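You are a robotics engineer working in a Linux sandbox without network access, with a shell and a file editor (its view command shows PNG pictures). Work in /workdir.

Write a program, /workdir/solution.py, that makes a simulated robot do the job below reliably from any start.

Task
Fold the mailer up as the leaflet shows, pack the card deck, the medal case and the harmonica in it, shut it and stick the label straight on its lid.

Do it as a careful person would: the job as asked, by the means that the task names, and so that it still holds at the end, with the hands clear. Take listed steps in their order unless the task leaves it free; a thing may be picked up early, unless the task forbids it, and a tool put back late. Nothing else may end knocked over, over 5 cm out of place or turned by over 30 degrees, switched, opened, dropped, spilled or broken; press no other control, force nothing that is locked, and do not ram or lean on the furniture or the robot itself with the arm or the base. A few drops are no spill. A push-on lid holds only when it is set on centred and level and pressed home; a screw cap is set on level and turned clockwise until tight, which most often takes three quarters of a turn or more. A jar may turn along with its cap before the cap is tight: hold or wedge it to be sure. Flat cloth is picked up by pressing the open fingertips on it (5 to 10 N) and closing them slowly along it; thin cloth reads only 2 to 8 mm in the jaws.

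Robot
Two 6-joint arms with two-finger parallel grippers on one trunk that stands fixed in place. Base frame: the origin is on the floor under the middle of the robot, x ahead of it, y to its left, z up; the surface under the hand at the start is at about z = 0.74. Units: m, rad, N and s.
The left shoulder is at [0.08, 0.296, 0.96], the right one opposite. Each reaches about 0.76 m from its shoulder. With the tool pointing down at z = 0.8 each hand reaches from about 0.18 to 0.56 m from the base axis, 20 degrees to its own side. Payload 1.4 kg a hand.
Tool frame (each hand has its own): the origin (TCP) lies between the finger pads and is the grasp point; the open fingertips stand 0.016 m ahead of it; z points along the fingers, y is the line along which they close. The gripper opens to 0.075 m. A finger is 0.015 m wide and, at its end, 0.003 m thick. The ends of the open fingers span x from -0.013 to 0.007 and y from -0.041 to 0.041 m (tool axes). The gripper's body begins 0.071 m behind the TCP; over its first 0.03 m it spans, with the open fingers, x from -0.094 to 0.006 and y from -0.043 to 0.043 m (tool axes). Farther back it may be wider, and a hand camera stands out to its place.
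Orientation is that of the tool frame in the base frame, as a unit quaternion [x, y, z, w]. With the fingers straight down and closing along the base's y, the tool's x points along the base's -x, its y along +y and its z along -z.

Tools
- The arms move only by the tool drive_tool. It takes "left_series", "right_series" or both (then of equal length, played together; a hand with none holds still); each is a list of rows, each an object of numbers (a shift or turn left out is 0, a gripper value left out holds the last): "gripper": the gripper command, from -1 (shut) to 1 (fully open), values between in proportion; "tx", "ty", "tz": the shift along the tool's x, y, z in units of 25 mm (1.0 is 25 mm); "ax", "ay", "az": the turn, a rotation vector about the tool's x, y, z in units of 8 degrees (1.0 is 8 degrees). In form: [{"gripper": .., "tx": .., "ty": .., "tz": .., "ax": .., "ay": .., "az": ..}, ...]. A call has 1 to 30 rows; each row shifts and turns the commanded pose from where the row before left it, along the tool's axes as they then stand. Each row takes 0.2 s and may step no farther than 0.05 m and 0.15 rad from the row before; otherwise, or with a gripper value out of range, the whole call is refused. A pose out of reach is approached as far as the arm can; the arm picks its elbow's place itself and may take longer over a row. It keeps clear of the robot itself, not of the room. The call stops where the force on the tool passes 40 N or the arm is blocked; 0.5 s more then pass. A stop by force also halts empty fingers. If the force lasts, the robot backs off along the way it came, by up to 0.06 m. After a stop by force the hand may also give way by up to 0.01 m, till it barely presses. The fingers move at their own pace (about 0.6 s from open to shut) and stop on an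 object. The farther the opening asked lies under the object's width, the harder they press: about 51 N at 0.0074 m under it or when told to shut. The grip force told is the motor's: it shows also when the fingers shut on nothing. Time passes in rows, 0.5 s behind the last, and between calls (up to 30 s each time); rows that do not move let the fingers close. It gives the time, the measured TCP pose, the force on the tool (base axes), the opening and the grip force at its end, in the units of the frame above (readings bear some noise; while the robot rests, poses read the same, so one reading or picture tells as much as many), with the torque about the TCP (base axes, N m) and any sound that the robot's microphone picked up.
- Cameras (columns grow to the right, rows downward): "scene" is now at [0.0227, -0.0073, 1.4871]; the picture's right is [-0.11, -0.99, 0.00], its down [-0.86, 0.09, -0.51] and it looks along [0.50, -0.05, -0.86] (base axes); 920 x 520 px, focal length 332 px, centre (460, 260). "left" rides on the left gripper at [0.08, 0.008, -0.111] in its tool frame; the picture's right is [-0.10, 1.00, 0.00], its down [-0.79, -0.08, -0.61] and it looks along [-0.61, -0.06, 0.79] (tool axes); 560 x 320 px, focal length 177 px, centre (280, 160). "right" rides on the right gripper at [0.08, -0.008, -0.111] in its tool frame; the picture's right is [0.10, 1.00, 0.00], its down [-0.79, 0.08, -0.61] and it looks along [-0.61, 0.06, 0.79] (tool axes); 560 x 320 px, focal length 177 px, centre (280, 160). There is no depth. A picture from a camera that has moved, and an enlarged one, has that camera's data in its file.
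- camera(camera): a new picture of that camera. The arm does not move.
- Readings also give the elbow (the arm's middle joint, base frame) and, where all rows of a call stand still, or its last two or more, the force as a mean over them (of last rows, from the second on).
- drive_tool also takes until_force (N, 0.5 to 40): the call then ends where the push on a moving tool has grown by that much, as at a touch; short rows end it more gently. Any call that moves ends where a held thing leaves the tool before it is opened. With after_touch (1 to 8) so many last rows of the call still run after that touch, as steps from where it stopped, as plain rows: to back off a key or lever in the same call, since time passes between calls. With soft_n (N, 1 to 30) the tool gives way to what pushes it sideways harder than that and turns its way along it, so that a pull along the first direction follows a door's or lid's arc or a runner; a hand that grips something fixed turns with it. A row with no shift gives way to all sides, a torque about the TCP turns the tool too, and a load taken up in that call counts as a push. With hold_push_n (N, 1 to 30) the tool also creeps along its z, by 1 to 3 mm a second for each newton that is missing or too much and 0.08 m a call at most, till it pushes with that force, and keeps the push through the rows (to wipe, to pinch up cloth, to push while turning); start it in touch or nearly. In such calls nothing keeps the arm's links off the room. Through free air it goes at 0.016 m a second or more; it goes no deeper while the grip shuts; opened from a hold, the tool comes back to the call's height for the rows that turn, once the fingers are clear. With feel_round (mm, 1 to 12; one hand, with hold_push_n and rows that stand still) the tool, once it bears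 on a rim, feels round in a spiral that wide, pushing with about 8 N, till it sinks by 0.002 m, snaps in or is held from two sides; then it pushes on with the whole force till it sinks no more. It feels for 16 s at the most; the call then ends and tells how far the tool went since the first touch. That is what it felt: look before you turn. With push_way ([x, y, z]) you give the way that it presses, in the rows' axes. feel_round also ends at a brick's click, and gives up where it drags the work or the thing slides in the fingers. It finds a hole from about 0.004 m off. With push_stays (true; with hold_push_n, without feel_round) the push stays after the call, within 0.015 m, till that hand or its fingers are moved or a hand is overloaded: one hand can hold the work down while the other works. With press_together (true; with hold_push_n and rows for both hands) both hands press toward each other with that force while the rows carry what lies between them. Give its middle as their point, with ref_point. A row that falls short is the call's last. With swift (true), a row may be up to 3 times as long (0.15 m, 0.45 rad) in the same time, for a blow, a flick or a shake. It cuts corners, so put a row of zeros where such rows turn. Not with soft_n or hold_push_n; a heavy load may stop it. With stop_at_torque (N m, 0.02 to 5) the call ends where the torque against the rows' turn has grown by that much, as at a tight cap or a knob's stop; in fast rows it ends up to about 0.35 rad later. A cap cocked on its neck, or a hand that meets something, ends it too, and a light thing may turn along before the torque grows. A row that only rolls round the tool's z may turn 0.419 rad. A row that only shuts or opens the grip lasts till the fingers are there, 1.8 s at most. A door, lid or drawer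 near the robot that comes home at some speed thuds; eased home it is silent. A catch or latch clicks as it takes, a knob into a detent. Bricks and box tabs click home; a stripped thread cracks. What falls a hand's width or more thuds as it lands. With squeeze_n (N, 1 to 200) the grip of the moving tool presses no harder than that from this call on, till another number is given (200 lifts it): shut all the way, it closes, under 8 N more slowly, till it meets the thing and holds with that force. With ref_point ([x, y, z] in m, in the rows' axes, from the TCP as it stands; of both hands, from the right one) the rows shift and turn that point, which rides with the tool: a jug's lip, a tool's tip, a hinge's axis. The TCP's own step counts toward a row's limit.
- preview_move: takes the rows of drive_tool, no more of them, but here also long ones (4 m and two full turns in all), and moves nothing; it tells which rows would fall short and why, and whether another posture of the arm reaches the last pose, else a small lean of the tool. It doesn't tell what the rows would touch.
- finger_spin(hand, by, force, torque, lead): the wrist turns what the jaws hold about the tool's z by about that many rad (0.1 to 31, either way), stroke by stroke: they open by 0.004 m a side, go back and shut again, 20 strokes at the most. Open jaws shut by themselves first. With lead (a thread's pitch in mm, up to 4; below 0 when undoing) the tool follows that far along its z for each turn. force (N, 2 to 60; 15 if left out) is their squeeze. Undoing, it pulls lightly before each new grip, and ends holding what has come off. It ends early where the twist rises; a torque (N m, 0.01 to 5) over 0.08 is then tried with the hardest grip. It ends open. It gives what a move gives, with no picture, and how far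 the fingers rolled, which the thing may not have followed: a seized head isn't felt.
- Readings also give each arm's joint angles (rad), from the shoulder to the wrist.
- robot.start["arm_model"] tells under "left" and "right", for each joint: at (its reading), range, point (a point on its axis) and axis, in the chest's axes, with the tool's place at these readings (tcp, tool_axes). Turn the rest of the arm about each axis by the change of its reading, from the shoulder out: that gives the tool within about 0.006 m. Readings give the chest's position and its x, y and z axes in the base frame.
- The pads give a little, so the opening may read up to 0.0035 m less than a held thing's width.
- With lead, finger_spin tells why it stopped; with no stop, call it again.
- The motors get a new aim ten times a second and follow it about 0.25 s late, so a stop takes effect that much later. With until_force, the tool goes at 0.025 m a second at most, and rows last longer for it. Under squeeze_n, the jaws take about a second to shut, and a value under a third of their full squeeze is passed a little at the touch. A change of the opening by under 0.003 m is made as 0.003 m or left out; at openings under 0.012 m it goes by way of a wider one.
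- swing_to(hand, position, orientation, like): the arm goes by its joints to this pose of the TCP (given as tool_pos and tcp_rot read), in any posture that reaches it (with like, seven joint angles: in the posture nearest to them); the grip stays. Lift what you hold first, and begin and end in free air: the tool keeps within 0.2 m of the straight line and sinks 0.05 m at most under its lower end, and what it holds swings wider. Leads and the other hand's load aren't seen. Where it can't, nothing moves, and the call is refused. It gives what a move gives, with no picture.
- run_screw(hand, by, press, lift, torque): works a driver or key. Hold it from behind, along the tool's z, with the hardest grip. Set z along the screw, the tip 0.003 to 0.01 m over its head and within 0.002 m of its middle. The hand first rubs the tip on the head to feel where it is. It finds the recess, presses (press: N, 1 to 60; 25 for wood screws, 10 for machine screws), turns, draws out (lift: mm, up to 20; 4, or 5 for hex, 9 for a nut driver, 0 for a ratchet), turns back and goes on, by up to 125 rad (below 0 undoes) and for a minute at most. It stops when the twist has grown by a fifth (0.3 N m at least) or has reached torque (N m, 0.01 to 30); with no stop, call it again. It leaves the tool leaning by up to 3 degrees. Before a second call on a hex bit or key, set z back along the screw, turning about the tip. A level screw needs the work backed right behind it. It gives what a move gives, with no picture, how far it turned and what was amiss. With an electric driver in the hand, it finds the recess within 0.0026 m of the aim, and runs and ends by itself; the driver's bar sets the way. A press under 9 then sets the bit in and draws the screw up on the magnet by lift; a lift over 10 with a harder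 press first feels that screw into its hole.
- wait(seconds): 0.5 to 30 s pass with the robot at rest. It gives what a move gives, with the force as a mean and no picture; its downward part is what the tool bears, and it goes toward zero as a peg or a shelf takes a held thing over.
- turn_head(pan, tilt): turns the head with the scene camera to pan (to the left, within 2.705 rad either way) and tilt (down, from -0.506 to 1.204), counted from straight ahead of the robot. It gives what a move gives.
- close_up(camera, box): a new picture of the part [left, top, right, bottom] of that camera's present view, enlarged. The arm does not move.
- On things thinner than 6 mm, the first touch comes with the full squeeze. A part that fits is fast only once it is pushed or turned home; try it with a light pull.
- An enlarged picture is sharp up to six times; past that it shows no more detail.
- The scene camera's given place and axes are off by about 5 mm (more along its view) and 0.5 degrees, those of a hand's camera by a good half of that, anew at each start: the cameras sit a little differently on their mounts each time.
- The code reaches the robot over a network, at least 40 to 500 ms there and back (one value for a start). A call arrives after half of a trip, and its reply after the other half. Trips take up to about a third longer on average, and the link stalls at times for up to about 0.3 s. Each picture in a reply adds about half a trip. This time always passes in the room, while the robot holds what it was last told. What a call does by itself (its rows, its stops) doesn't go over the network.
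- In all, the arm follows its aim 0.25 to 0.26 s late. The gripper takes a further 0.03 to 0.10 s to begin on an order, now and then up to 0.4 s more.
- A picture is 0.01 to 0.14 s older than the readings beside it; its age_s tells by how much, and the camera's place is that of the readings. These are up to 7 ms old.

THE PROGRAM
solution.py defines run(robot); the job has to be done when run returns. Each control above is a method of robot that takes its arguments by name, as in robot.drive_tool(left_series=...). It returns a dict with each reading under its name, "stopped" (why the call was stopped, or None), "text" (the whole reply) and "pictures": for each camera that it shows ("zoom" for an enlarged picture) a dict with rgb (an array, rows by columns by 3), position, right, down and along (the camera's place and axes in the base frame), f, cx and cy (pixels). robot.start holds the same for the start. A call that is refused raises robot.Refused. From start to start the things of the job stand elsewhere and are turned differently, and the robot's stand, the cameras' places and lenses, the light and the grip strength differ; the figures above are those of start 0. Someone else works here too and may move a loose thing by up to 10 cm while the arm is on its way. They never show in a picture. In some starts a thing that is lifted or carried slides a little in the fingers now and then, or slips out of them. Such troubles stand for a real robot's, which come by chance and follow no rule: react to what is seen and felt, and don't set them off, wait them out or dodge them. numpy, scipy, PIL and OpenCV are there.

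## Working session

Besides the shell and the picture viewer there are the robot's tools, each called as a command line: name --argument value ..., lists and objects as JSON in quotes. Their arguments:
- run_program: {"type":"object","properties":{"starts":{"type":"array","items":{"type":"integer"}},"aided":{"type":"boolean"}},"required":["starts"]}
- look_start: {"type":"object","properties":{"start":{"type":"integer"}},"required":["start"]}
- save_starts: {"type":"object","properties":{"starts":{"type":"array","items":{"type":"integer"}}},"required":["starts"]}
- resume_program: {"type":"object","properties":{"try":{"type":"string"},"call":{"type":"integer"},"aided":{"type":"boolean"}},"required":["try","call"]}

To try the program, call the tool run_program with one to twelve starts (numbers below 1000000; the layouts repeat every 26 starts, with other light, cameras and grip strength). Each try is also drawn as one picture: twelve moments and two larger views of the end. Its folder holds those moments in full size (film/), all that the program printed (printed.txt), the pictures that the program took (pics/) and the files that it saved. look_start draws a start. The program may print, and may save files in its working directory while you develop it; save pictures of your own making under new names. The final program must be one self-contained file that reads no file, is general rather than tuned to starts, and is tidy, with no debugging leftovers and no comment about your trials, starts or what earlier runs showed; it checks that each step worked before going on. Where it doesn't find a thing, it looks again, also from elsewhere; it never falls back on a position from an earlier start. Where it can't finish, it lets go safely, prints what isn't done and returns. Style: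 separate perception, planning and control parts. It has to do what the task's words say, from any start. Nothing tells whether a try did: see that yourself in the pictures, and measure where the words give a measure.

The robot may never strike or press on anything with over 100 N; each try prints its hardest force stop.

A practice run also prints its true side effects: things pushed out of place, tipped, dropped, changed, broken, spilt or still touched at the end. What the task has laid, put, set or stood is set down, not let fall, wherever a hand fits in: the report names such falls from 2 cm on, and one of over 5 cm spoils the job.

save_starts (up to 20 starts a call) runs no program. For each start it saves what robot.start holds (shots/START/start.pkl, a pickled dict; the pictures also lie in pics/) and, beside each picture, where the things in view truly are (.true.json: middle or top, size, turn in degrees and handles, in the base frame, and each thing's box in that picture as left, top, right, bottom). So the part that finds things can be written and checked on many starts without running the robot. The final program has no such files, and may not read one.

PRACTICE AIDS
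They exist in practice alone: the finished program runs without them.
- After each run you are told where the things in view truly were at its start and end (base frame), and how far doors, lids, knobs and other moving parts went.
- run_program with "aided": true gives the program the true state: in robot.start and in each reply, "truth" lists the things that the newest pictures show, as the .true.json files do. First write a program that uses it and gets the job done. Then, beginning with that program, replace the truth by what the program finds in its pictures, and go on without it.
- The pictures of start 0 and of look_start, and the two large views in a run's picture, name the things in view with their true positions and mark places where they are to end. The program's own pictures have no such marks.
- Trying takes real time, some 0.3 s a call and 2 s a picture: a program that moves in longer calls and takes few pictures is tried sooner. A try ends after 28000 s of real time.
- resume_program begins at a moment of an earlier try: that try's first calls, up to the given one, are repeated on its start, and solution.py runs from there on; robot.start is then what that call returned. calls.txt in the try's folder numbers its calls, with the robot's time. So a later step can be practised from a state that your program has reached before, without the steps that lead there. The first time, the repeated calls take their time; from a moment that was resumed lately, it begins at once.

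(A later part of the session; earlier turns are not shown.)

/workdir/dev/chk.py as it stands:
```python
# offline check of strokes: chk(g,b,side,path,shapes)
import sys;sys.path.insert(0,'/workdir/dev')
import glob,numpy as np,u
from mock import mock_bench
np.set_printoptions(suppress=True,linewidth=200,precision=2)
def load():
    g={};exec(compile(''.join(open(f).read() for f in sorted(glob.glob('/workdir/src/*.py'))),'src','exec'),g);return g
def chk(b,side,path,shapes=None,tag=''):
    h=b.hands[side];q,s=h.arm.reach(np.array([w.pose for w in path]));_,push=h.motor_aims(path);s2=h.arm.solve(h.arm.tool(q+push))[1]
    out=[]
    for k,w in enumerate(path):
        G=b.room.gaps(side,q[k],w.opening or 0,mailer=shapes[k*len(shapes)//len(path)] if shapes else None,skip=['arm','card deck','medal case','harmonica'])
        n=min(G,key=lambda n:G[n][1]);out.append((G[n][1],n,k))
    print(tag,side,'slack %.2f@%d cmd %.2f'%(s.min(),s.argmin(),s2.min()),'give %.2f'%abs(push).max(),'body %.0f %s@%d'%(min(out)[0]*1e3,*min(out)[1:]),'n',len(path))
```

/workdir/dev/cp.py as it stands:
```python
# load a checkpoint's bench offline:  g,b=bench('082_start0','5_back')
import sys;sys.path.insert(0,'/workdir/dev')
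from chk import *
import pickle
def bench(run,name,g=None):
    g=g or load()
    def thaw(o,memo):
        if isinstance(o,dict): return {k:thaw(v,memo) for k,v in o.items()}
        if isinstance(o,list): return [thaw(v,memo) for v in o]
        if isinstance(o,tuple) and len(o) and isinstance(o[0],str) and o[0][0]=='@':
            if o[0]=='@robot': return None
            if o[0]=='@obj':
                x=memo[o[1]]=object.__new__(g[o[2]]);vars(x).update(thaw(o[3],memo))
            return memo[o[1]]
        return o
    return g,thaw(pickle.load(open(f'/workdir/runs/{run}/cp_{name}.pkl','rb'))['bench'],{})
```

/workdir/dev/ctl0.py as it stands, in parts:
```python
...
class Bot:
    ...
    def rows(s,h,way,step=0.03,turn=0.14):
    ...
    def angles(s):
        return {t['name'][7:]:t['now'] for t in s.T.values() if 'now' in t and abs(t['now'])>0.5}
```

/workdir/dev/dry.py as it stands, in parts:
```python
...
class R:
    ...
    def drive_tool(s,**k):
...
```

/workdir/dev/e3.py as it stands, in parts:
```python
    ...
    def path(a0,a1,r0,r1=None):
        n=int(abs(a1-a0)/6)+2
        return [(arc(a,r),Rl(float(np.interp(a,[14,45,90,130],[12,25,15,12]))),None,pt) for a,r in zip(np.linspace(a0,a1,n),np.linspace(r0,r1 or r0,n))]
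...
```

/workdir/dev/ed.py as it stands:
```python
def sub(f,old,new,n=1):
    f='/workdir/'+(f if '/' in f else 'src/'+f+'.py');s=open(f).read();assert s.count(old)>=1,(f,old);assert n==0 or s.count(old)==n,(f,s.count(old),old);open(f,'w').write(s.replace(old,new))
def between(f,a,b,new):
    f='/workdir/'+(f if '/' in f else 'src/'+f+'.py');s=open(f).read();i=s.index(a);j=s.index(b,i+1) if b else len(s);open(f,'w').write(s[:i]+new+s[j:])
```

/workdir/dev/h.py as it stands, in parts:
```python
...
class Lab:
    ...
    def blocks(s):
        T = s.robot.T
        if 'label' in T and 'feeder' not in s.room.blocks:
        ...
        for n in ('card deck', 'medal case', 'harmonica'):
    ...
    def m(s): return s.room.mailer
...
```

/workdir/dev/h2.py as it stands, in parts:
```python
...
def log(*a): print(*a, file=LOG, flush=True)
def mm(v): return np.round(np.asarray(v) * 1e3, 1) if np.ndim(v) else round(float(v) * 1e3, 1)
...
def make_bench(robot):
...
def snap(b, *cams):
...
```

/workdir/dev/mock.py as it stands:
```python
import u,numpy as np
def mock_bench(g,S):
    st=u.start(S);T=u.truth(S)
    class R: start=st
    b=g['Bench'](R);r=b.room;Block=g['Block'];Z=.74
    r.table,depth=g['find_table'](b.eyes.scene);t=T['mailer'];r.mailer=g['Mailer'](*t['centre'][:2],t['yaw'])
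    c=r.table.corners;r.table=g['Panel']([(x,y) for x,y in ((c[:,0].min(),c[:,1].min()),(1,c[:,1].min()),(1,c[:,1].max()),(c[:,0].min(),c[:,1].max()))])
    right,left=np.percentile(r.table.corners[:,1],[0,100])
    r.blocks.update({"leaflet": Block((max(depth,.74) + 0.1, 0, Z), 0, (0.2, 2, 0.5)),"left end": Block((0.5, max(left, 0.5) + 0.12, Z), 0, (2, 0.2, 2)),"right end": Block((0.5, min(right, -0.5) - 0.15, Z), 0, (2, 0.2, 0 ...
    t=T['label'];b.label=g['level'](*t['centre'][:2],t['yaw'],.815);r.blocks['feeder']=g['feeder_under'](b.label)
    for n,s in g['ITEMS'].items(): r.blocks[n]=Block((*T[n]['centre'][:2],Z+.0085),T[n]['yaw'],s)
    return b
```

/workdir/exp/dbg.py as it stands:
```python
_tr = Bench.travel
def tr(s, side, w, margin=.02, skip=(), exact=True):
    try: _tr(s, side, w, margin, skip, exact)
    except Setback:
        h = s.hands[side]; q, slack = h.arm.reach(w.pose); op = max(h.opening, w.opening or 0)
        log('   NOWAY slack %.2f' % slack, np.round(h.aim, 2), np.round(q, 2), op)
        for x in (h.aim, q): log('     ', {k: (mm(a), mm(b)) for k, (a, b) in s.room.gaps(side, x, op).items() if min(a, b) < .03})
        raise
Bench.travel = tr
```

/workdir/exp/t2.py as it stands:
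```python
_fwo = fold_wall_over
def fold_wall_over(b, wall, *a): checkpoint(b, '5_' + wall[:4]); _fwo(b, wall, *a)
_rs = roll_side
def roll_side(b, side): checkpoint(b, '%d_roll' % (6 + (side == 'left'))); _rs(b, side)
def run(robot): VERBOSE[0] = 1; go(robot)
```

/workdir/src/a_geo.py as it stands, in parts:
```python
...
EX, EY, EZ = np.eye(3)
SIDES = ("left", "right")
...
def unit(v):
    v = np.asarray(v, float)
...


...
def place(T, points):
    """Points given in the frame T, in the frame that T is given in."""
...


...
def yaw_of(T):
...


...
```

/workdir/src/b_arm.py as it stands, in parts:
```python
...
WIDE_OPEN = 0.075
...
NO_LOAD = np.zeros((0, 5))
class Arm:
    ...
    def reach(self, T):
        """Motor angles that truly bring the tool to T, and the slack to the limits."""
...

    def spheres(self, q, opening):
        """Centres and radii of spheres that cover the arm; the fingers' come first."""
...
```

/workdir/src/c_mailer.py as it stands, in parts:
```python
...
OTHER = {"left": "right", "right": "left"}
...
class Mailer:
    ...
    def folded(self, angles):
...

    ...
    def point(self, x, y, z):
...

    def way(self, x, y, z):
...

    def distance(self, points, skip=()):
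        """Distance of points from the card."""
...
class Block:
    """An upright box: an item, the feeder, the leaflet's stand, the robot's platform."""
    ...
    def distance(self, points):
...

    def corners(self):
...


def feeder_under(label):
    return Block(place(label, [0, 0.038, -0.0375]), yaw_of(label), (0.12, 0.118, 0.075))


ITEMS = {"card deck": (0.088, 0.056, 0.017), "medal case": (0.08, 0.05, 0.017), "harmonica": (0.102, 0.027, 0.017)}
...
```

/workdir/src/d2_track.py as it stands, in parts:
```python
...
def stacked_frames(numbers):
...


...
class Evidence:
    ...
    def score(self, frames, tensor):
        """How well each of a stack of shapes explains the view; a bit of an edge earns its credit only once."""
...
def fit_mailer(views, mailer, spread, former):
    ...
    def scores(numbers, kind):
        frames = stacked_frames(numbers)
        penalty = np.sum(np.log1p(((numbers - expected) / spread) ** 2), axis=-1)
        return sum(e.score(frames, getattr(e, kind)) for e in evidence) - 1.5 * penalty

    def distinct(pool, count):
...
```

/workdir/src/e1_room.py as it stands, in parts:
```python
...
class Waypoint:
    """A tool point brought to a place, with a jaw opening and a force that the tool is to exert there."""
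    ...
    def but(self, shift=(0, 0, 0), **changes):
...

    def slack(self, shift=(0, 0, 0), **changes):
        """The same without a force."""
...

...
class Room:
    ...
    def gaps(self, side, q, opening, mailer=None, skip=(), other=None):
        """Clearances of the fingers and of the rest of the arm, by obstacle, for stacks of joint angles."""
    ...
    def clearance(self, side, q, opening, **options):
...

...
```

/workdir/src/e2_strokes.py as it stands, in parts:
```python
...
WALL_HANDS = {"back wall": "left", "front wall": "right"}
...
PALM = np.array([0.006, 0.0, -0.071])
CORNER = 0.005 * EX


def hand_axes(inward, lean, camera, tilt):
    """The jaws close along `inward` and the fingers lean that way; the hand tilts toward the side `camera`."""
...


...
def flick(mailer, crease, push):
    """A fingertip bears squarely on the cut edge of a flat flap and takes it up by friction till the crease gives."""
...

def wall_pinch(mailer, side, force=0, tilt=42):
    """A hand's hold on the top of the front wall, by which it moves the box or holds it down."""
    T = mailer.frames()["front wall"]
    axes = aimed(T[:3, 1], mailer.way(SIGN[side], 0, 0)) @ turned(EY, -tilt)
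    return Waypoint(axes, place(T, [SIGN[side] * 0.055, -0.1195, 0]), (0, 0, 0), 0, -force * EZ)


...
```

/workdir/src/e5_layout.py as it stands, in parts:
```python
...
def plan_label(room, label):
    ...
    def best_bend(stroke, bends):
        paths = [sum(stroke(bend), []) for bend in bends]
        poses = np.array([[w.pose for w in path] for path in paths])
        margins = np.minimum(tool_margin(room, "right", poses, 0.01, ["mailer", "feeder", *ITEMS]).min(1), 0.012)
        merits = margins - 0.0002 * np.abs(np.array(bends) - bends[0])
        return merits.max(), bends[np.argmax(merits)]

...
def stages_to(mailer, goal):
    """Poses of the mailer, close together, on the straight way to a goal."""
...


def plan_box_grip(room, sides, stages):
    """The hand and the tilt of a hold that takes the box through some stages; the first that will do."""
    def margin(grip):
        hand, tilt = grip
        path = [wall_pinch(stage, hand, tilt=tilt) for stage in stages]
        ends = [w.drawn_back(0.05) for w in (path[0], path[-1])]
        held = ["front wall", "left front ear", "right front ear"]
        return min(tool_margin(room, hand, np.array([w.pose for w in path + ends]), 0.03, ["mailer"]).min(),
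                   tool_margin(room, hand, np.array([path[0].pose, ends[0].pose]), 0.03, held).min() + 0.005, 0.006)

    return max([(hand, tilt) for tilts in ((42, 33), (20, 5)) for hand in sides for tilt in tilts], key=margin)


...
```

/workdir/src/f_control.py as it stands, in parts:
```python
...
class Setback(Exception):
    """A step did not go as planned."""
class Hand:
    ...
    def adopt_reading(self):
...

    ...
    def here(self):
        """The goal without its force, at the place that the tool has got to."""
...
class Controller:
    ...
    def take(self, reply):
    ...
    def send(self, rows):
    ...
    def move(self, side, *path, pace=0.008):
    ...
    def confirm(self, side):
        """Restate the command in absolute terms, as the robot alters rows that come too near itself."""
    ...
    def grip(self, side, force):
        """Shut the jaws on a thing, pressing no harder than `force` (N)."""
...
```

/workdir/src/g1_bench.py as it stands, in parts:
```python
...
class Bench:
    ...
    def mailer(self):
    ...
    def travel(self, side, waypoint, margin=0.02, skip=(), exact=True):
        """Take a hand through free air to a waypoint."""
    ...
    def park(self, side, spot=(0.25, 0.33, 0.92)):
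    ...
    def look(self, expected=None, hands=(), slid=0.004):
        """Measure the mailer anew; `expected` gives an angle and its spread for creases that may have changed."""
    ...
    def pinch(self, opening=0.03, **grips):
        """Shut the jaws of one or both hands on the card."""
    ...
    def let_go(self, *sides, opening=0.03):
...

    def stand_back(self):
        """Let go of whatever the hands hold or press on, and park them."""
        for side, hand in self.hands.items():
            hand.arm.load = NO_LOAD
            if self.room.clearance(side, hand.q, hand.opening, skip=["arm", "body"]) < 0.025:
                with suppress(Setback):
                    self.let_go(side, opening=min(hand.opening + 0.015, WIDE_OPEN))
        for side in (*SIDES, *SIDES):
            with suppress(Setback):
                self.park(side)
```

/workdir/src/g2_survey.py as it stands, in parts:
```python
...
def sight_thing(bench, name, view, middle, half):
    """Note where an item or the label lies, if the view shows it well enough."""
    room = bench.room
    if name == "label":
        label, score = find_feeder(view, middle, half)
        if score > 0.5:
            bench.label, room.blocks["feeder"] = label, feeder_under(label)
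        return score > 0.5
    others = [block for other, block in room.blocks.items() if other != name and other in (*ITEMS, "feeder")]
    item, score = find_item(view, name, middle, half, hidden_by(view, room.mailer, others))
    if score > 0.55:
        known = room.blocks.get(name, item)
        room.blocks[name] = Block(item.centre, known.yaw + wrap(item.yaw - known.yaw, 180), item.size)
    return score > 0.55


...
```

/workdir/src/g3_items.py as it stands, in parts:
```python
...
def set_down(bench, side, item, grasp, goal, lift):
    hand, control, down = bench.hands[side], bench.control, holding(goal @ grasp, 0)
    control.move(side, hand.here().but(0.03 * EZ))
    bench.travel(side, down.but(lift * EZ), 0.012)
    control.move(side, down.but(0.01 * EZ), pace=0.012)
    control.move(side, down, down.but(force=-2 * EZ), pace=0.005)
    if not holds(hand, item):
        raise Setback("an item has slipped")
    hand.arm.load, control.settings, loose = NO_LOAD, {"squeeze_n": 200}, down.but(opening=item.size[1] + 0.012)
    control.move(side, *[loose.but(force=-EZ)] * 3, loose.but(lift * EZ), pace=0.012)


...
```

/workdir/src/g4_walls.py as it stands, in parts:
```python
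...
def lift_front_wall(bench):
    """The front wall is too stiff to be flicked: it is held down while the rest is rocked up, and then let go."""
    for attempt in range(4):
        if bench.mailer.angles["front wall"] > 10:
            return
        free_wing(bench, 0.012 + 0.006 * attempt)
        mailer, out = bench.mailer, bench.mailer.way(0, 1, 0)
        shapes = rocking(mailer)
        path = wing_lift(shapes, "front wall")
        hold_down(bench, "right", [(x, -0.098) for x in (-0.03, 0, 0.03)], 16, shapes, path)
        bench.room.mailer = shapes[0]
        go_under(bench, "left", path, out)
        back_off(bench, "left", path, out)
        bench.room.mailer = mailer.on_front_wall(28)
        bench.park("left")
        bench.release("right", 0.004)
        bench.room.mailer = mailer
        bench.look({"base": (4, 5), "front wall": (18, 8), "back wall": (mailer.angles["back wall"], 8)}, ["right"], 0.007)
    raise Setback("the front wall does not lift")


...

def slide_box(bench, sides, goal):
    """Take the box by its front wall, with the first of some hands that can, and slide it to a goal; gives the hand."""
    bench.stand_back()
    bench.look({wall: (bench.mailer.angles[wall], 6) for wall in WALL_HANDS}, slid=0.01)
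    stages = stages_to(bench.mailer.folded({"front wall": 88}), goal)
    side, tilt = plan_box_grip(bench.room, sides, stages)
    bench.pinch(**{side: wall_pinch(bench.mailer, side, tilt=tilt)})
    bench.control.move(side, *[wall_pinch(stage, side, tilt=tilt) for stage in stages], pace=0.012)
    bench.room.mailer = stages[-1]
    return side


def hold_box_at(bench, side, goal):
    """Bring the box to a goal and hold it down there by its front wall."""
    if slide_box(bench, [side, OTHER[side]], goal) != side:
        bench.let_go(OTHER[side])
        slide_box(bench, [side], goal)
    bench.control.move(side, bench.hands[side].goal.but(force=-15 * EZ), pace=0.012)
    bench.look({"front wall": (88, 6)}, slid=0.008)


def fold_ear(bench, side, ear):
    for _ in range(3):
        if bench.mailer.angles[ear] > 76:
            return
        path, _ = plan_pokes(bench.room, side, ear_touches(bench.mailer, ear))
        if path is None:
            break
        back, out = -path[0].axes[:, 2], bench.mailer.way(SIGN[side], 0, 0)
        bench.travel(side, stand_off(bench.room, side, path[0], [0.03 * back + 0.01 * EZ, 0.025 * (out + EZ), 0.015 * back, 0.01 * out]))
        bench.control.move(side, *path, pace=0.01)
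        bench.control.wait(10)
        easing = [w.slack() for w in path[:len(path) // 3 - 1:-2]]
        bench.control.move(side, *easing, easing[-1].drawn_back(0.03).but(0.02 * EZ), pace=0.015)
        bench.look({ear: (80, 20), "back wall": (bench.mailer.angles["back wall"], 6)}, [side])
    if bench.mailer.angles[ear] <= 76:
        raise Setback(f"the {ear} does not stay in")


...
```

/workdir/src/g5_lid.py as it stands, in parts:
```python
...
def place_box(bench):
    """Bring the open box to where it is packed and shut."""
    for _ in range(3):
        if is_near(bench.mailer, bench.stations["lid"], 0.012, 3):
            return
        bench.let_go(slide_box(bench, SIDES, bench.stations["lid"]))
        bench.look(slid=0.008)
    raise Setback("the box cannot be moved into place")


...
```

```bash
cd /workdir; free -m; nproc; for d in runs/082_start* runs/083_start*; do echo "$d: $(grep -E "flick_up [rl] at\(-?2[56][0-9]" $d/log.txt | awk '$0~/at\(-?2[56][0-9] -?[0-9]+ -?[0-9]\)/' | sed -E 's/.*flick_up (.) at\(([^)]*)\) miss\(([^)]*)\) F\(([^)]*)\).*/\1[\2|\4]/' | head -5 | tr '\n' ' ')"; done
```

```text
               total        used        free      shared  buff/cache   available
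Mem:            3984         360        3389          13         471        3624
Swap:              0           0           0
2
runs/082_start0: 
runs/082_start1: r[258 -1 -3|-0 -0 -4] r[258 -1 -3|0 -0 -2] l[-258 -1 -3|-0 -0 -3] l[-257 -1 -3|-0 -0 -2] 
runs/082_start10: 
runs/082_start11: r[259 -1 -2|-0 -0 -3] l[-258 1 -3|0 -0 -4] 
runs/082_start13: r[258 -0 -4|-0 -0 -3] r[257 -0 -4|0 -0 -2] l[-258 -2 -4|-0 -0 -1] l[-257 -1 -4|-0 -0 -2] 
runs/082_start14: r[259 -1 -4|-0 -0 -2] r[258 -0 -4|0 -0 -2] l[-259 -2 -4|0 -0 -3] 
runs/082_start16: 
runs/082_start21: r[259 0 -3|-0 -0 -3] l[-258 -1 -4|-0 -0 -2] 
runs/082_start4: 
runs/082_start6: r[259 -1 -3|-0 -0 -3] r[257 -2 -3|0 -0 -3] l[-258 -0 -3|-0 -0 -3] 
runs/082_start8: 
runs/082_start9: r[259 0 -3|-0 -0 -3] l[-259 -2 -4|-0 -0 -3] l[-259 -2 -4|0 -0 -3] 
runs/083_start0: r[260 2 6|-1 -0 -6] r[260 1 6|-1 -0 -8] r[260 0 6|-1 -0 -8] r[260 0 5|-1 -0 -7] r[261 -0 6|-1 -0 -8] 
runs/083_start10: 
runs/083_start16: 
runs/083_start17: 
runs/083_start19: 
runs/083_start2: r[257 -0 -4|0 -0 -2] r[258 0 -4|0 -0 -2] l[-257 -1 -3|-0 0 -4] l[-257 -0 -2|-0 -0 -4] l[-257 -1 -3|-0 -0 -2] 
runs/083_start21: r[259 -1 -3|-0 -0 -2] r[258 -1 -3|0 -0 -2] 
runs/083_start25: 
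runs/083_start3: 
runs/083_start4: 
runs/083_start7: r[258 -2 -4|-0 -0 -3] l[-258 0 -3|-0 -0 -3] 
runs/083_start8: 
```

```bash
cd /workdir; ls runs/083_start0 | grep ov_30; cat dev/sheet.py; python3 dev/sheet.py runs/083_start0/ov_303_0.jpg runs/083_start0/ov_303_1.jpg
```

```text
ov_303_0.jpg
ov_303_1.jpg
import sys,glob,cv2,numpy as np,os
def last(): return sorted(glob.glob('/workdir/runs/*'))[-1]
if __name__=='__main__':
    a=sys.argv[1:];run=last() if a[0]=='-' else glob.glob('/workdir/runs/%03d_start%s'%(int(a[0].split('_')[0]),(a[0]+'_*').split('_')[1]))[0]
    pat=a[1];cols=int(a[2]) if len(a)>2 else 3
    f=sorted(sum([glob.glob(f'{run}/ov_{p[2:]}*.jpg' if p[:2]=='ov' else f'{run}/pics/*{p}*.png') for p in pat.split(',')],[]));f=[x for x in f if not os.path.basename(x).startswith('000')] or f
    if len(a)>3: f=eval('f['+a[3]+']') if ':' in a[3] else [f[int(i)] for i in a[3].split(',')]
    w=(int(a[4]) if len(a)>4 else 1680)//cols;h=int(w*.568);ims=[]
    for x in f:
        im=cv2.resize(cv2.imread(x),(w,h),interpolation=cv2.INTER_AREA);im=im if 'ov_' in x else (255*(im/255.)**.8).astype(np.uint8);cv2.putText(im,os.path.basename(x)[:-4],(4,16),0,.5,(0,255,255),1);ims.append(im)
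    while len(ims)%cols: ims.append(ims[0]*0)
    cv2.imwrite('/workdir/dev/t.png',np.vstack([np.hstack(ims[i:i+cols]) for i in range(0,len(ims),cols)]));print(run,len(f))Traceback (most recent call last):
  File "/workdir/dev/sheet.py", line 4, in <module>
    a=sys.argv[1:];run=last() if a[0]=='-' else glob.glob('/workdir/runs/%03d_start%s'%(int(a[0].split('_')[0]),(a[0]+'_*').split('_')[1]))[0]
                                                                                        ~~~^^^^^^^^^^^^^^^^^^^^
ValueError: invalid literal for int() with base 10: 'runs/083'
```

```bash
cd /workdir; python3 dev/sheet.py 83_0 ov303,ov278 2 : 1400
```

```text
/workdir/runs/083_start0 4
```

View /workdir/dev/t.png

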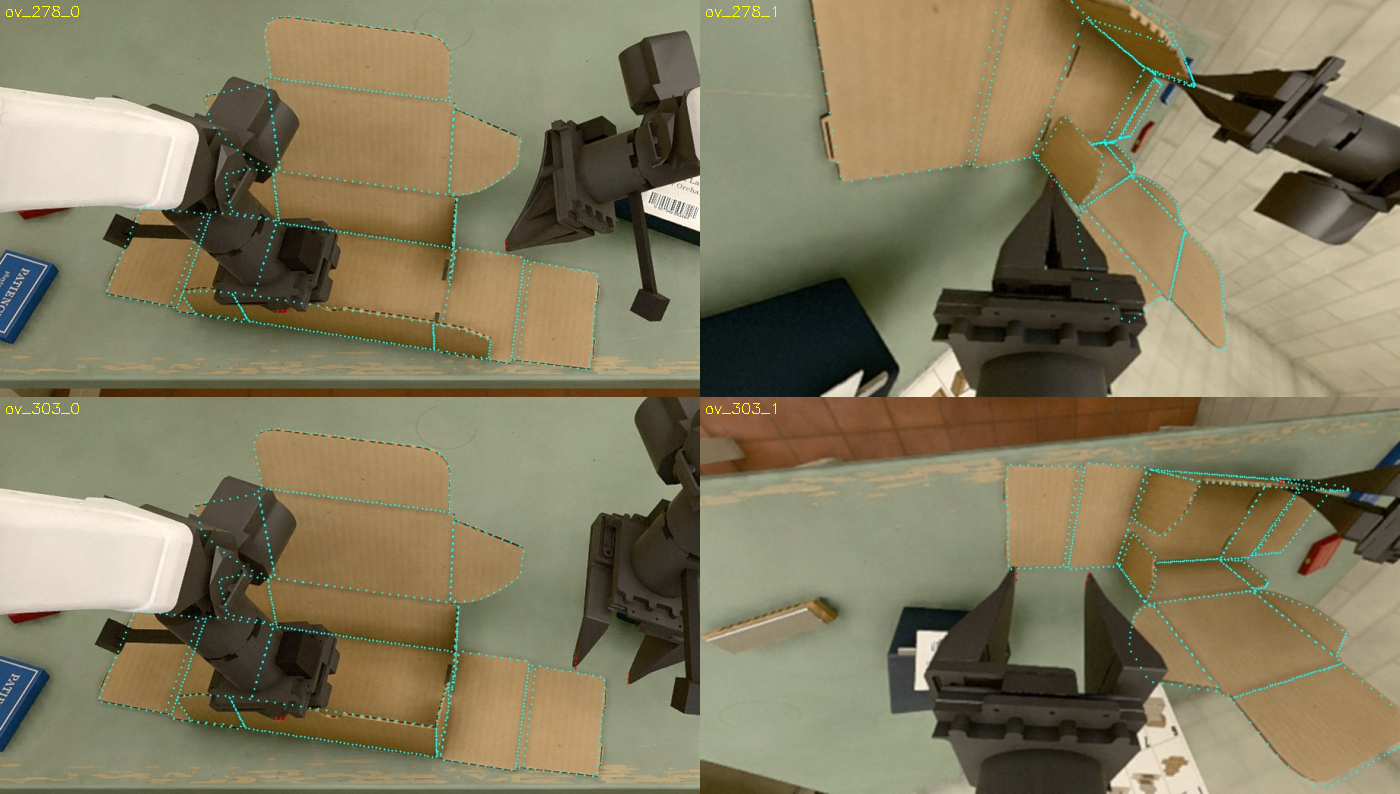

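```bash
cd /workdir/dev; cat > q42.py <<'E'
from cp import *
g,b=bench('083_start0','6_roll');globals().update({k:v for k,v in g.items() if not k.startswith('__') and k not in('bench','run')})
p=flick(b.mailer,'right outer wall',4);first=p[0].slack();out=-unit(p[0].force)
w=first.but(0.009*out);h=b.hands['right']
q,s=h.arm.reach(w.pose);print(q,s,h.arm.limits.T,h.arm.errors[:6])
print({k:(np.round(a*1e3),np.round(c*1e3)) for k,(a,c) in b.room.gaps('right',q,.05).items()})
print(b.room.blocks['feeder'].centre,b.room.blocks['feeder'].yaw,b.label[:3,3],w.target)
c,r=h.arm.spheres(q,.05);d=b.room.blocks['feeder'].distance(c)-r;k=d.argmin();print(k,c[k],r[k])
print(place(w.pose,[[-.094,.043,-.071],[-.094,-.043,-.071],[-.094,-.037,-.06]]))
print(b.room.blocks['feeder'].corners())
E
python3 q42.py; grep -E "TEXT" ../runs/083_start0/log.txt | tail -5
```

```text
[-0.35  0.69  1.84  0.59  1.67 -0.53] 0.9500683088397559 [[-2.58 -1.54  0.03 -1.54  0.03 -2.06]
 [ 3.02  2.06  3.05  1.54  3.11  2.06]] [ 0.   -0.01 -0.01 -0.03  0.01  0.01]
{'leaflet': (np.float64(399.0), np.float64(356.0)), 'left end': (np.float64(766.0), np.float64(772.0)), 'right end': (np.float64(488.0), np.float64(443.0)), 'feeder': (np.float64(22.0), np.float64(29.0)), 'harmonica': (np.float64(151.0), np.float64(162.0)), 'card deck': (np.float64(508.0), np.float64(518.0)), 'medal case': (np.float64(524.0), np.float64(533.0)), 'table': (np.float64(-0.0), np.float64(83.0)), 'body': (np.float64(185.0), np.float64(54.0)), 'mailer': (np.float64(4.0), np.float64(35.0)), 'arm': (np.float64(213.0), np.float64(213.0))}
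[ 0.52 -0.26  0.78] -114.00000000000001 [ 0.48 -0.24  0.81] [ 0.36 -0.16  0.74]
79 [ 0.44 -0.2   0.81] 0.0125
[[ 0.47 -0.12  0.83]
 [ 0.45 -0.21  0.82]
 [ 0.45 -0.2   0.81]]
[[ 0.49 -0.18  0.74]
 [ 0.49 -0.18  0.81]
 [ 0.6  -0.23  0.74]
 [ 0.6  -0.23  0.81]
 [ 0.44 -0.29  0.74]
 [ 0.44 -0.29  0.81]
 [ 0.55 -0.34  0.74]
 [ 0.55 -0.34  0.81]]
```

```bash
cd /workdir; dev/lg 83_start7 "6_roll" "== 7" 160 | grep -v flick_up | head -60; echo ----; dev/lg 83_start2 "6_roll" "== 7" 160 | grep -E "LOOK|TEXT|SETB|press_top|REFUS" | tail -22
```

```text
CHECKPOINT 6_roll 265 pics 71 t 670 cpu 64
  LOOK 273 0.412 0.002 -89.5 e-4,-6,+0.5 w0.03 ROW=5(6) RWT=1(-0) RIW=1(0)
   276 go_under r at(243 -1 2) miss(-0 1 1) F(-1 1 -2) w47
   278 go_under r at(66 -1 61) miss(-1 1 2) F(1 0 -5) w39
   280 roll_side r at(66 1 172) miss(-1 -1 1) F(0 -1 2) w40
  LOOK 282 0.411 0.000 -89.5 e-5,-8,+0.5 w0.01 ROW=48 RWT=45 RIW=17(20)
   286 lock_side r at(81 27 19) miss(3 -3 -3) F(-0 1 -3) w36
   287 lock_side r at(94 27 19) miss(1 -3 -3) F(-1 1 -2) w9
   288 grip r at(94 27 19) miss(1 -3 -3) F(-0 0 -1) w9
   289 lock_side r at(94 -38 72) miss(1 4 4) F(0 1 -25) w9
   290 lock_side r at(95 -34 167) miss(0 0 -1) F(0 -1 1) w36
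  LOOK 292 0.412 0.001 -89.3 e-4,-7,+0.7 w0.02 LID=4(0) ROW=52(51) RWT=50(43) RIW=61(67)
CHECKPOINT 6_roll 292 pics 77 t 748 cpu 69
   296 lock_side r at(82 24 16) miss(2 0 0) F(0 0 -0) w36
   297 lock_side r at(95 25 15) miss(0 -1 1) F(0 -1 1) w9
   298 grip r at(95 25 15) miss(0 -1 1) F(-0 -0 0) w9
   299 lock_side r at(95 -40 73) miss(-0 6 3) F(-0 3 -27) w9
   300 lock_side r at(96 -34 165) miss(-1 0 1) F(1 -1 2) w36
  LOOK 302 0.412 0.001 -89.3 e-4,-7,+0.7 w0.01 LID=4(0) ROW=51(52) RWT=51(43) RIW=62(70)
CHECKPOINT 6_roll 302 pics 79 t 777 cpu 71
   305 lock_side r at(84 23 15) miss(0 1 1) F(-0 1 -2) w34
   306 lock_side r at(95 24 15) miss(0 -0 1) F(-0 0 -0) w9
   307 grip r at(95 24 15) miss(0 -0 1) F(0 -0 1) w9
   TEXT 308 heard: click, click
   308 lock_side r at(95 -40 72) miss(-0 6 4) F(0 2 -25) w9
   309 lock_side r at(97 -34 166) miss(-2 -0 -0) F(0 -0 1) w36
  LOOK 311 0.412 0.002 -89.2 e-4,-6,+0.8 w0.00 LID=4(0) RBE=81(90) ROW=89(90) RWT=85(81) RIW=84(98)
   312 let_go l at(-59 -64 59) miss(1 1 -1) F(-0 -0 0) w30
   313 let_go l at(-91 -64 96) miss(-0 1 -1) F(-1 -0 2) w30
CHECKPOINT 7 313 pics 81 t 810 cpu 73
== 7 fold the left side
----
   TEXT 242 right hand out of reach, approached as far as the arm can: row 30 (row 30: the arm would meet the other arm; short by 0.003 m and 0.017 rad)
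   REFUSED 242 swing_to it found no way there; nothing moved
  SETBACK 242 the right hand does not get there < go_under send
  LOOK 250 0.445 0.059 -101.9 e+6,-26,+1.1 w0.13 FW=64(82) BW=80 RFE=109 RBE=81 ROW=47 RWT=9 RIW=10(1)
  LOOK 251 0.447 0.079 -103.4 e+8,-6,-0.4 w0.03 FW=83(82) BW=79 RFE=89 RBE=85 ROW=45 RWT=3 RIW=2(1)
  LOOK 252 0.447 0.080 -103.5 e+8,-5,-0.5 w0.02 FW=83(82) BW=78 RFE=88 RBE=85 ROW=45 RWT=3 RIW=2(1)
  LOOK 253 0.447 0.080 -103.5 e+8,-5,-0.5 w0.02 FW=83(82) BW=78 RFE=88 RBE=84 ROW=45 RWT=3 RIW=2(1)
  LOOK 256 0.447 0.080 -103.5 e+8,-5,-0.5 w0.03 FW=83(82) BW=78
  LOOK 262 0.425 0.004 -99.4 e+7,-5,-0.4 w0.03 FW=88(88)
  LOOK 271 0.425 0.004 -99.5 e+8,-5,-0.5 w0.02 LID=4(0) ROW=49 RWT=49 RIW=16(33)
  LOOK 281 0.426 0.004 -99.0 e+8,-5,-0.0 w0.04 LID=4(0) ROW=51(51) RWT=46(34) RIW=58(70)
  LOOK 291 0.426 0.005 -98.8 e+8,-5,+0.2 w0.02 LID=3(0) ROW=51(52) RWT=48(38) RIW=63(72)
  LOOK 301 0.426 0.005 -98.5 e+7,-5,-0.5 w0.01 ROW=51(52) RWT=50(38) RIW=61(73)
  SETBACK 301 the right side does not lock < <module> fold_side
  LOOK 311 0.424 0.005 -99.4 e+7,-5,-0.4 w0.03 FW=83 BW=80 RFE=97(86) RBE=82 ROW=51(51) RWT=45(38) RIW=66(73)
  LOOK 312 0.424 0.005 -99.4 e+7,-5,-0.4 w0.02 FW=83 BW=80 RFE=95(86) RBE=80 ROW=51(51) RWT=45(38) RIW=67(73)
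  LOOK 313 0.424 0.005 -99.5 e+7,-5,-0.5 w0.02 FW=83 BW=80 RFE=95(86) RBE=80 ROW=51(51) RWT=45(38) RIW=67(73)
  LOOK 314 0.424 0.005 -99.5 e+7,-5,-0.5 w0.02 FW=83 BW=80 RFE=95(86) RBE=80 ROW=51(51) RWT=45(38) RIW=67(73)
  LOOK 317 0.424 0.005 -99.5 e+7,-5,-0.5 w0.03 FW=83 BW=80 RFE=95(86) RWT=45(38) RIW=66(73)
  LOOK 323 0.424 0.001 -99.9 e+7,-5,+0.1 w0.03 FW=88(88) LBE=3(-1) RFE=95(86) RIW=67(72)
   TEXT 331 heard: click, click
  LOOK 333 0.424 0.003 -99.6 e+8,-4,-0.6 w0.12 RFE=96(90) RBE=81(90) ROW=89(90) RWT=86(81) RIW=84(98)
```

```bash
cd /workdir; for d in runs/08[123]_start*; do n=$(grep -c "lock_side" $d/log.txt); [ $n -gt 0 ] && echo "$d: $(awk '/lock_side/{f=1} /heard/{c=c "*"} f&&/LOOK/{s=""; for(i=1;i<=NF;i++) if($i~/^[RL](WT|IW)=/) s=s $i " "; printf "%s%s| ", c, s; f=0;c=""}' $d/log.txt)"; done | cut -c1-220
```

```text
runs/082_start1: *RWT=87(87) RIW=86(92) | *LWT=93(91) LIW=94(88) RIW=87(93) | 
runs/082_start11: *RWT=86(81) RIW=84(98) | *LWT=86(91) LIW=85(88) RWT=85(81) RIW=84(98) | 
runs/082_start13: *RWT=86(81) RIW=84(99) | *LWT=85(91) LIW=85(89) RWT=86(80) RIW=84(99) | 
runs/082_start14: RWT=52(43) RIW=59(67) | RWT=52(44) RIW=61(68) | *RWT=87(85) RIW=84(94) | *LWT=86(90) LIW=83(89) RIW=85(94) | 
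runs/082_start21: RWT=87(77) RIW=84(102) | **LWT=86(90) LIW=85(90) RWT=88(94) | 
runs/082_start6: *RWT=86(81) RIW=88(99) | *LWT=84(90) LIW=87(89) RWT=88(80) RIW=90(99) | 
runs/082_start9: *RWT=92(85) RIW=94(95) | *LWT=85(89) LIW=84(91) RWT=92(85) | 
runs/083_start2: RWT=46(34) RIW=58(70) | RWT=48(38) RIW=63(72) | RWT=50(38) RIW=61(73) | *RWT=86(81) RIW=84(98) | *LWT=83(90) LIW=83(89) RWT=85(81) RIW=83(98) | 
runs/083_start21: RWT=47(32) RIW=55(68) | RWT=48(35) RIW=60(72) | RWT=49(40) RIW=63(72) | RWT=46(43) RIW=55(70) | RWT=41(24) RIW=48(73) | RWT=46(28) RIW=57(73) | RWT=47(32) RIW=59(73) | RWT=49(38) RIW=62(73) | RWT=50(41)
runs/083_start7: RWT=50(43) RIW=61(67) | RWT=51(43) RIW=62(70) | *RWT=85(81) RIW=84(98) | *LWT=85(90) LIW=86(89) RWT=85(81) RIW=84(98) | 
```

```bash
cd /workdir; grep -n -B12 -A6 "STOP 91" runs/083_start7/log.txt | cut -c1-190; echo ...; grep -B6 -A5 "STOP 232" runs/083_start7/log.txt | cut -c1-170; echo; echo 21:; dev/lg 83_start21 "== 5" "SETBACK" 150 | grep -v flick_up | head -60
```

```text
28-  plan_drag  15/22 span 0.25 to (0.40 -0.02 -10.31)
29-    76 drag_along l at(134 107 0) miss(1 -2 -0) F(-0 -0 -9) w0
30-    76 drag_along r at(-46 -71 -2) miss(1 -4 2) F(0 -0 -8) w0
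31-    78 drag_along l at(160 -103 -0) miss(7 -2 0) F(-0 -4 -8) w0
32-    78 drag_along r at(-78 -3 -1) miss(7 -11 1) F(3 2 -9) w0
33-    79 drag_along l at(166 -105 38) miss(1 -0 2) F(0 0 1) w0
34-    79 drag_along r at(-70 -14 39) miss(-0 -0 1) F(-1 -0 2) w0
35-  measure_blank 82 0.375 -0.031 11.1 w0.02
36-  plan_drag  12/14 span 0.36 to (0.41 -0.01 -33.43)
37-    90 drag_along l at(43 287 1) miss(2 -2 -1) F(1 -0 -10) w0
38-    90 drag_along r at(-3 -73 -1) miss(3 -2 1) F(0 0 -9) w0
39-   TEXT 91 stopped in row 15 (left hand): the force on the tool passed its limit at 40 N (the readings are from after the stop); the commanded pose is now the measured one
40:   STOP 91 stopped in row 15 (left hand): the force on the tool passed its limit at 40 N (the readings are from after the stop); the commanded pose is now the measured one
41-  SETBACK 91 a move was stopped: stopped in row 15 (left hand): the force on the tool passed its limit at 40 N (the readings are from after the stop); the commanded pose is now the measur
42-    92 let_go l at(141 268 -1) miss(-2 -2 0) F(-1 -1 0) w15
43-    93 let_go l at(122 271 44) miss(-1 0 1) F(-1 0 3) w15
44-    94 let_go r at(-20 -58 1) miss(4 -5 1) F(1 -1 -1) w15
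45-    95 let_go r at(-37 -68 45) miss(5 -2 3) F(1 -1 0) w15
46-  measure_blank 100 0.374 -0.028 1.6 w0.02
...
   224 fold_ear r at(61 -36 13) miss(-0 5 3) F(-1 -1 -0) w0
   226 fold_ear r at(147 -41 54) miss(-0 1 0) F(0 -0 -0) w0
  LOOK 228 0.408 -0.005 -90.3 e-4,-7,+0.7 w0.01 BW=76(76) RFE=88(87)
   231 pinch r at(100 35 62) miss(-0 1 -1) F(-0 0 -1) w2
   TEXT 232 the right forearm leant on something, up to 12 N
   TEXT 232 stopped in row 4 (right hand): the arm was blocked; the commanded pose is now the measured one
   STOP 232 stopped in row 4 (right hand): the arm was blocked; the commanded pose is now the measured one
  SETBACK 232 a move was stopped: stopped in row 4 (right hand): the arm was blocked; the commanded pose is now the measured one < straighten_back_wall send
   TEXT 233 the left forearm leant on something, up to 5 N
   233 let_go l at(-60 -55 80) miss(0 -5 -21) F(1 1 -10) w17
   234 let_go l at(-57 -52 136) miss(-7 -10 -28) F(-0 1 -11) w17
   235 let_go r at(95 29 42) miss(-2 1 1) F(-0 0 -0) w18

21:
== 5 fold the long walls
  plan_hold  right F18 o0 m25
    87 press r at(-22 10 -3) miss(-3 5 4) F(-1 0 -18) w0
    88 free_wing r at(-23 11 -3) miss(-2 4 4) F(-0 3 -18) w0
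  LOOK 96 0.422 0.052 -42.7 e+10,-0,+0.3 w0.03 BW=-0(0) LID=0
  LOOK 104 0.421 0.052 -42.8 e+10,+0,+0.2 w0.03 BW=4(3) LID=5
   105 release r at(-14 -0 33) miss(-0 -0 2) F(0 -0 1) w0
  plan_hold  right F16 o0 m25
   109 press r at(32 -102 -1) miss(-2 4 2) F(-0 0 -17) w0
   112 go_under l at(-104 226 0) miss(-0 -2 0) F(0 -0 -1) w40
   114 go_under l at(-104 42 250) miss(-0 -0 -1) F(-1 -1 1) w40
   115 back_off l at(-105 203 169) miss(1 0 0) F(1 0 0) w40
   117 release r at(30 -92 59) miss(0 0 1) F(0 0 1) w0
  LOOK 119 0.421 0.052 -42.9 e+9,-0,+0.1 w0.04 B=5 FW=9(14) BW=6(3)
  plan_hold  right F16 o0 m25
   122 press r at(-26 -103 -1) miss(-4 5 2) F(-1 0 -16) w0
   125 go_under l at(-104 228 12) miss(0 -8 1) F(1 -1 -0) w40
   127 go_under l at(-104 65 236) miss(0 1 0) F(-0 -0 1) w40
   128 back_off l at(-105 202 165) miss(1 0 1) F(-0 0 1) w40
   130 release r at(-19 -91 58) miss(-0 1 1) F(-0 0 -0) w0
  LOOK 132 0.420 0.051 -42.8 e+8,+0,+0.2 w0.03 B=5 FW=10(13) BW=6(3)
  plan_hold  right F16 o0 m25
   135 press r at(32 -104 -1) miss(-2 6 2) F(-0 1 -17) w0
   138 go_under l at(-104 218 14) miss(0 1 1) F(1 0 -1) w40
   140 go_under l at(-106 58 239) miss(2 5 -3) F(0 -0 -0) w40
   141 back_off l at(-104 199 166) miss(0 1 1) F(-0 0 1) w40
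   143 release r at(30 -93 59) miss(0 0 0) F(0 -0 0) w0
  LOOK 145 0.420 0.051 -42.7 e+9,-0,+0.3 w0.03 B=4 FW=10(13) BW=6(3)
  plan_hold  right F16 o0 m25
   148 press r at(31 -102 -1) miss(-1 4 2) F(-0 0 -15) w0
   151 go_under l at(-105 219 12) miss(1 0 1) F(1 -0 -0) w40
   153 go_under l at(-105 62 238) miss(1 4 -3) F(-0 -0 -0) w40
   154 back_off l at(-104 203 164) miss(0 -1 1) F(1 -0 -0) w40
   156 release r at(29 -92 59) miss(-0 1 0) F(0 0 0) w0
  LOOK 158 0.421 0.052 -41.7 e+10,-1,+0.3 w0.03 B=3 FW=11(13) BW=4(3)
  SETBACK 158 the front wall does not lift < <module> fold_long_walls lift_front_wall
```

```bash
cd /workdir; cp -r src old/src15; python3 - <<'E'
import sys;sys.path.insert(0,'dev')
from ed import *
# control: resync after trouble
between('src/f_control.py','    def send(self, rows):','    @staticmethod','''    def send(self, rows):
        reply = self.take(self.robot.drive_tool(**{side + "_series": rows[side] for side in rows}, **self.settings))
        self.settings = {}
        if reply["stopped"]:
            self.halt(SIDES, "a move was stopped: " + reply["stopped"])
        for side in rows:
            if side + " hand out of reach" in reply["text"] and not self.confirm(side):
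                if "the robot's body" in reply["text"]:
                    self.hands[side].barred.append(self.hands[side].aim)
                self.halt(rows, f"the {side} hand does not get there")

    def halt(self, sides, trouble):
        """Leave some hands where they have got to, and give up the move."""
        for side in sides:
            self.hands[side].adopt_reading()
            self.confirm(side)
        raise Setback(trouble)

''')
E
cat dev/ed.py; grep -n -A22 "def send" src/f_control.py | head -40
```

```text
def sub(f,old,new,n=1):
    f='/workdir/'+(f if '/' in f else 'src/'+f+'.py');s=open(f).read();assert s.count(old)>=1,(f,old);assert n==0 or s.count(old)==n,(f,s.count(old),old);open(f,'w').write(s.replace(old,new))
def between(f,a,b,new):
    f='/workdir/'+(f if '/' in f else 'src/'+f+'.py');s=open(f).read();i=s.index(a);j=s.index(b,i+1) if b else len(s);open(f,'w').write(s[:i]+new+s[j:])
138:    def send(self, rows):
139-        reply = self.take(self.robot.drive_tool(**{side + "_series": rows[side] for side in rows}, **self.settings))
140-        self.settings = {}
141-        if reply["stopped"]:
142-            self.halt(SIDES, "a move was stopped: " + reply["stopped"])
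143-        for side in rows:
144-            if side + " hand out of reach" in reply["text"] and not self.confirm(side):
145-                if "the robot's body" in reply["text"]:
146-                    self.hands[side].barred.append(self.hands[side].aim)
147-                self.halt(rows, f"the {side} hand does not get there")
148-
149-    def halt(self, sides, trouble):
150-        """Leave some hands where they have got to, and give up the move."""
151-        for side in sides:
152-            self.hands[side].adopt_reading()
153-            self.confirm(side)
154-        raise Setback(trouble)
155-
156-    @staticmethod
157-    def rows_for(step, parts, opening):
158-        turn = rotation_vector(step[:3, :3]) / parts
159-        rows = []
160-        for k in range(parts):
```

```bash
cd /workdir; python3 - <<'E'
import sys;sys.path.insert(0,'dev')
from ed import *
sub('g3_items','control.move(side, hand.here().but(0.03 * EZ))','control.move(side, hand.here().but(0.03 * EZ, opening=0))')
between('g1_bench','    def stand_back(self):',None,'''    def stand_back(self):
        """Let go of whatever the hands hold or press on, the one that presses harder last, and park them."""
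        engaged = []
        for hand in sorted(self.hands.values(), key=lambda hand: np.linalg.norm(hand.goal.force)):
            hand.arm.load = NO_LOAD
            if self.room.clearance(hand.side, hand.q, hand.opening, skip=["arm", "body"]) < 0.025:
                engaged.append(hand.side)
        for side in engaged * 3:
            if side in engaged:
                with suppress(Setback):
                    self.let_go(side, opening=min(self.hands[side].opening + 0.015, WIDE_OPEN))
                    engaged.remove(side)
        for side in SIDES * 2:
            if side not in engaged:
                with suppress(Setback):
                    self.park(side)
''')
between('g4_walls','def slide_box(','def fold_ear','''def slide_box(bench, sides, goal):
    """Take the box by its front wall, with the first of some hands that can, and slide it to a goal; gives the grip."""
    bench.stand_back()
    bench.look({wall: (min(bench.mailer.angles[wall], 88), 6) for wall in WALL_HANDS}, slid=0.01)
    stages = stages_to(bench.mailer.folded({"front wall": 88}), goal)
    side, tilt = plan_box_grip(bench.room, sides, stages)
    bench.pinch(**{side: wall_pinch(bench.mailer, side, tilt=tilt)})
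    bench.control.move(side, *[wall_pinch(stage, side, tilt=tilt) for stage in stages], pace=0.012)
    bench.room.mailer = stages[-1]
    return side, tilt


def hold_box_at(bench, side, goal):
    """Bring the box to a goal and hold it down there by its front wall, with the arm well out of the other one's way."""
    for sides in ([side, OTHER[side]], [side]):
        hand, tilt = slide_box(bench, sides, goal)
        if (hand, tilt) == (side, HOLD_TILT):
            bench.control.move(side, bench.hands[side].goal.but(force=-15 * EZ), pace=0.012)
            return bench.look({"front wall": (88, 6)}, slid=0.008)
        bench.let_go(hand)
    raise Setback("the box cannot be held in place")


''')
sub('g5_lid','bench.let_go(slide_box(bench, SIDES, bench.stations["lid"]))','bench.let_go(slide_box(bench, SIDES, bench.stations["lid"])[0])')
sub('e2_strokes','def wall_pinch(mailer, side, force=0, tilt=42):','def wall_pinch(mailer, side, force=0, tilt=HOLD_TILT):')
sub('e2_strokes','CORNER = 0.005 * EX\n','CORNER = 0.005 * EX\nHOLD_TILT = 42\n')
sub('e5_layout','for tilts in ((42, 33), (20, 5))','for tilts in ((HOLD_TILT,), (33,), (20, 5))')
sub('g4_walls','if bench.mailer.angles["front wall"] > 10:\n            return','if bench.mailer.angles["front wall"] > 10 - attempt:\n            return')
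# label obstacle
sub('c_mailer','''def feeder_under(label):
    return Block(place(label, [0, 0.038, -0.0375]), yaw_of(label), (0.12, 0.118, 0.075))
''','''def feeder_blocks(label):
    """The feeder under a label, and the label's end that juts out from it."""
    return {"feeder": Block(place(label, [0, 0.038, -0.0375]), yaw_of(label), (0.12, 0.118, 0.075)),
            "label": Block(place(label, [0, -0.033, -0.002]), yaw_of(label), (0.07, 0.024, 0.004))}
''')
sub('g2_survey','bench.label, room.blocks["feeder"] = label, feeder_under(label)','bench.label = label\n            room.blocks.update(feeder_blocks(label))')
sub('g2_survey','other in (*ITEMS, "feeder")','other in (*ITEMS, "feeder", "label")')
sub('e5_layout','["mailer", "feeder", *ITEMS]','["mailer", "feeder", "label", *ITEMS]')
sub('dev/mock.py',"r.blocks['feeder']=g['feeder_under'](b.label)","r.blocks.update(g['feeder_blocks'](b.label))")
sub('d2_track','''        frames = stacked_frames(numbers)
        penalty = np.sum(np.log1p(((numbers - expected) / spread) ** 2), axis=-1)
        return sum(e.score(frames, getattr(e, kind)) for e in evidence) - 1.5 * penalty
''','''        batches = np.array_split(stacked_frames(numbers), len(numbers) // 24 + 1)
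        merit = np.concatenate([sum(e.score(frames, getattr(e, kind)) for e in evidence) for frames in batches])
        return merit - 1.5 * np.sum(np.log1p(((numbers - expected) / spread) ** 2), axis=-1)
''')
E
grep -n "feeder_under" src/*.py dev/*.py exp/dbg.py exp/t2.py
cat > exp/palm.py <<'E'
def run(robot):
    b = make_bench(robot); BENCHES.append(b); VERBOSE[0] = 1
    side='right'; m=b.mailer; c=b.control; inward, camera = m.way(-1,0,0), m.way(0,-1,0)
    b.park('left')
    for lean, extra, tilt in ((0,0.001,40),(0,0.008,40),(0,0.018,40),(-10,0,40),(-10,0.01,40),(0,0.001,25),(10,0.01,40)):
        L=np.radians(lean); opening=(0.0093+0.0667*abs(np.sin(L))+extra)/np.cos(L)
        u=0.0905+opening/2*np.cos(L)+0.0667*min(np.sin(L),0)
        palm=Waypoint(hand_axes(inward,lean,camera,tilt), m.point(u,-0.034,0.076), PALM, 0.036)
        log('VAR',lean,extra,tilt,mm(opening),mm(u))
        b.travel(side,palm.but(0.09*EZ))
        c.move(side,palm.but(0.005*EZ),pace=0.012)
        p=palm.but(opening=opening)
        c.move(side,*[p.but(0.005*EZ)]*3,p,*[p.but(force=-f*EZ) for f in (8,16,24,24)])
        snap(b,'scene');log('   T',{k[7:]:v.get('now') for k,v in b.robot.T.items() if k.startswith('mailer right') and 'wall' in k},'mailer right wall top' in b.robot.fresh)
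        c.move(side,*[palm.but(force=-24*EZ)]*3,palm,palm.but(0.01*EZ),palm.but(0.09*EZ),pace=0.012)
        snap(b,'scene');log('   T',{k[7:]:v.get('now') for k,v in b.robot.T.items() if k.startswith('mailer right') and 'wall' in k},'mailer right wall top' in b.robot.fresh)
E
dev/mk dbg+palm 83_7:7
```

```text
dev/pc1.py:6:    hid=hidden_by(v,m,[feeder_under(L)] if sc>.5 else [])
resume runs/083_start7 call 313
```

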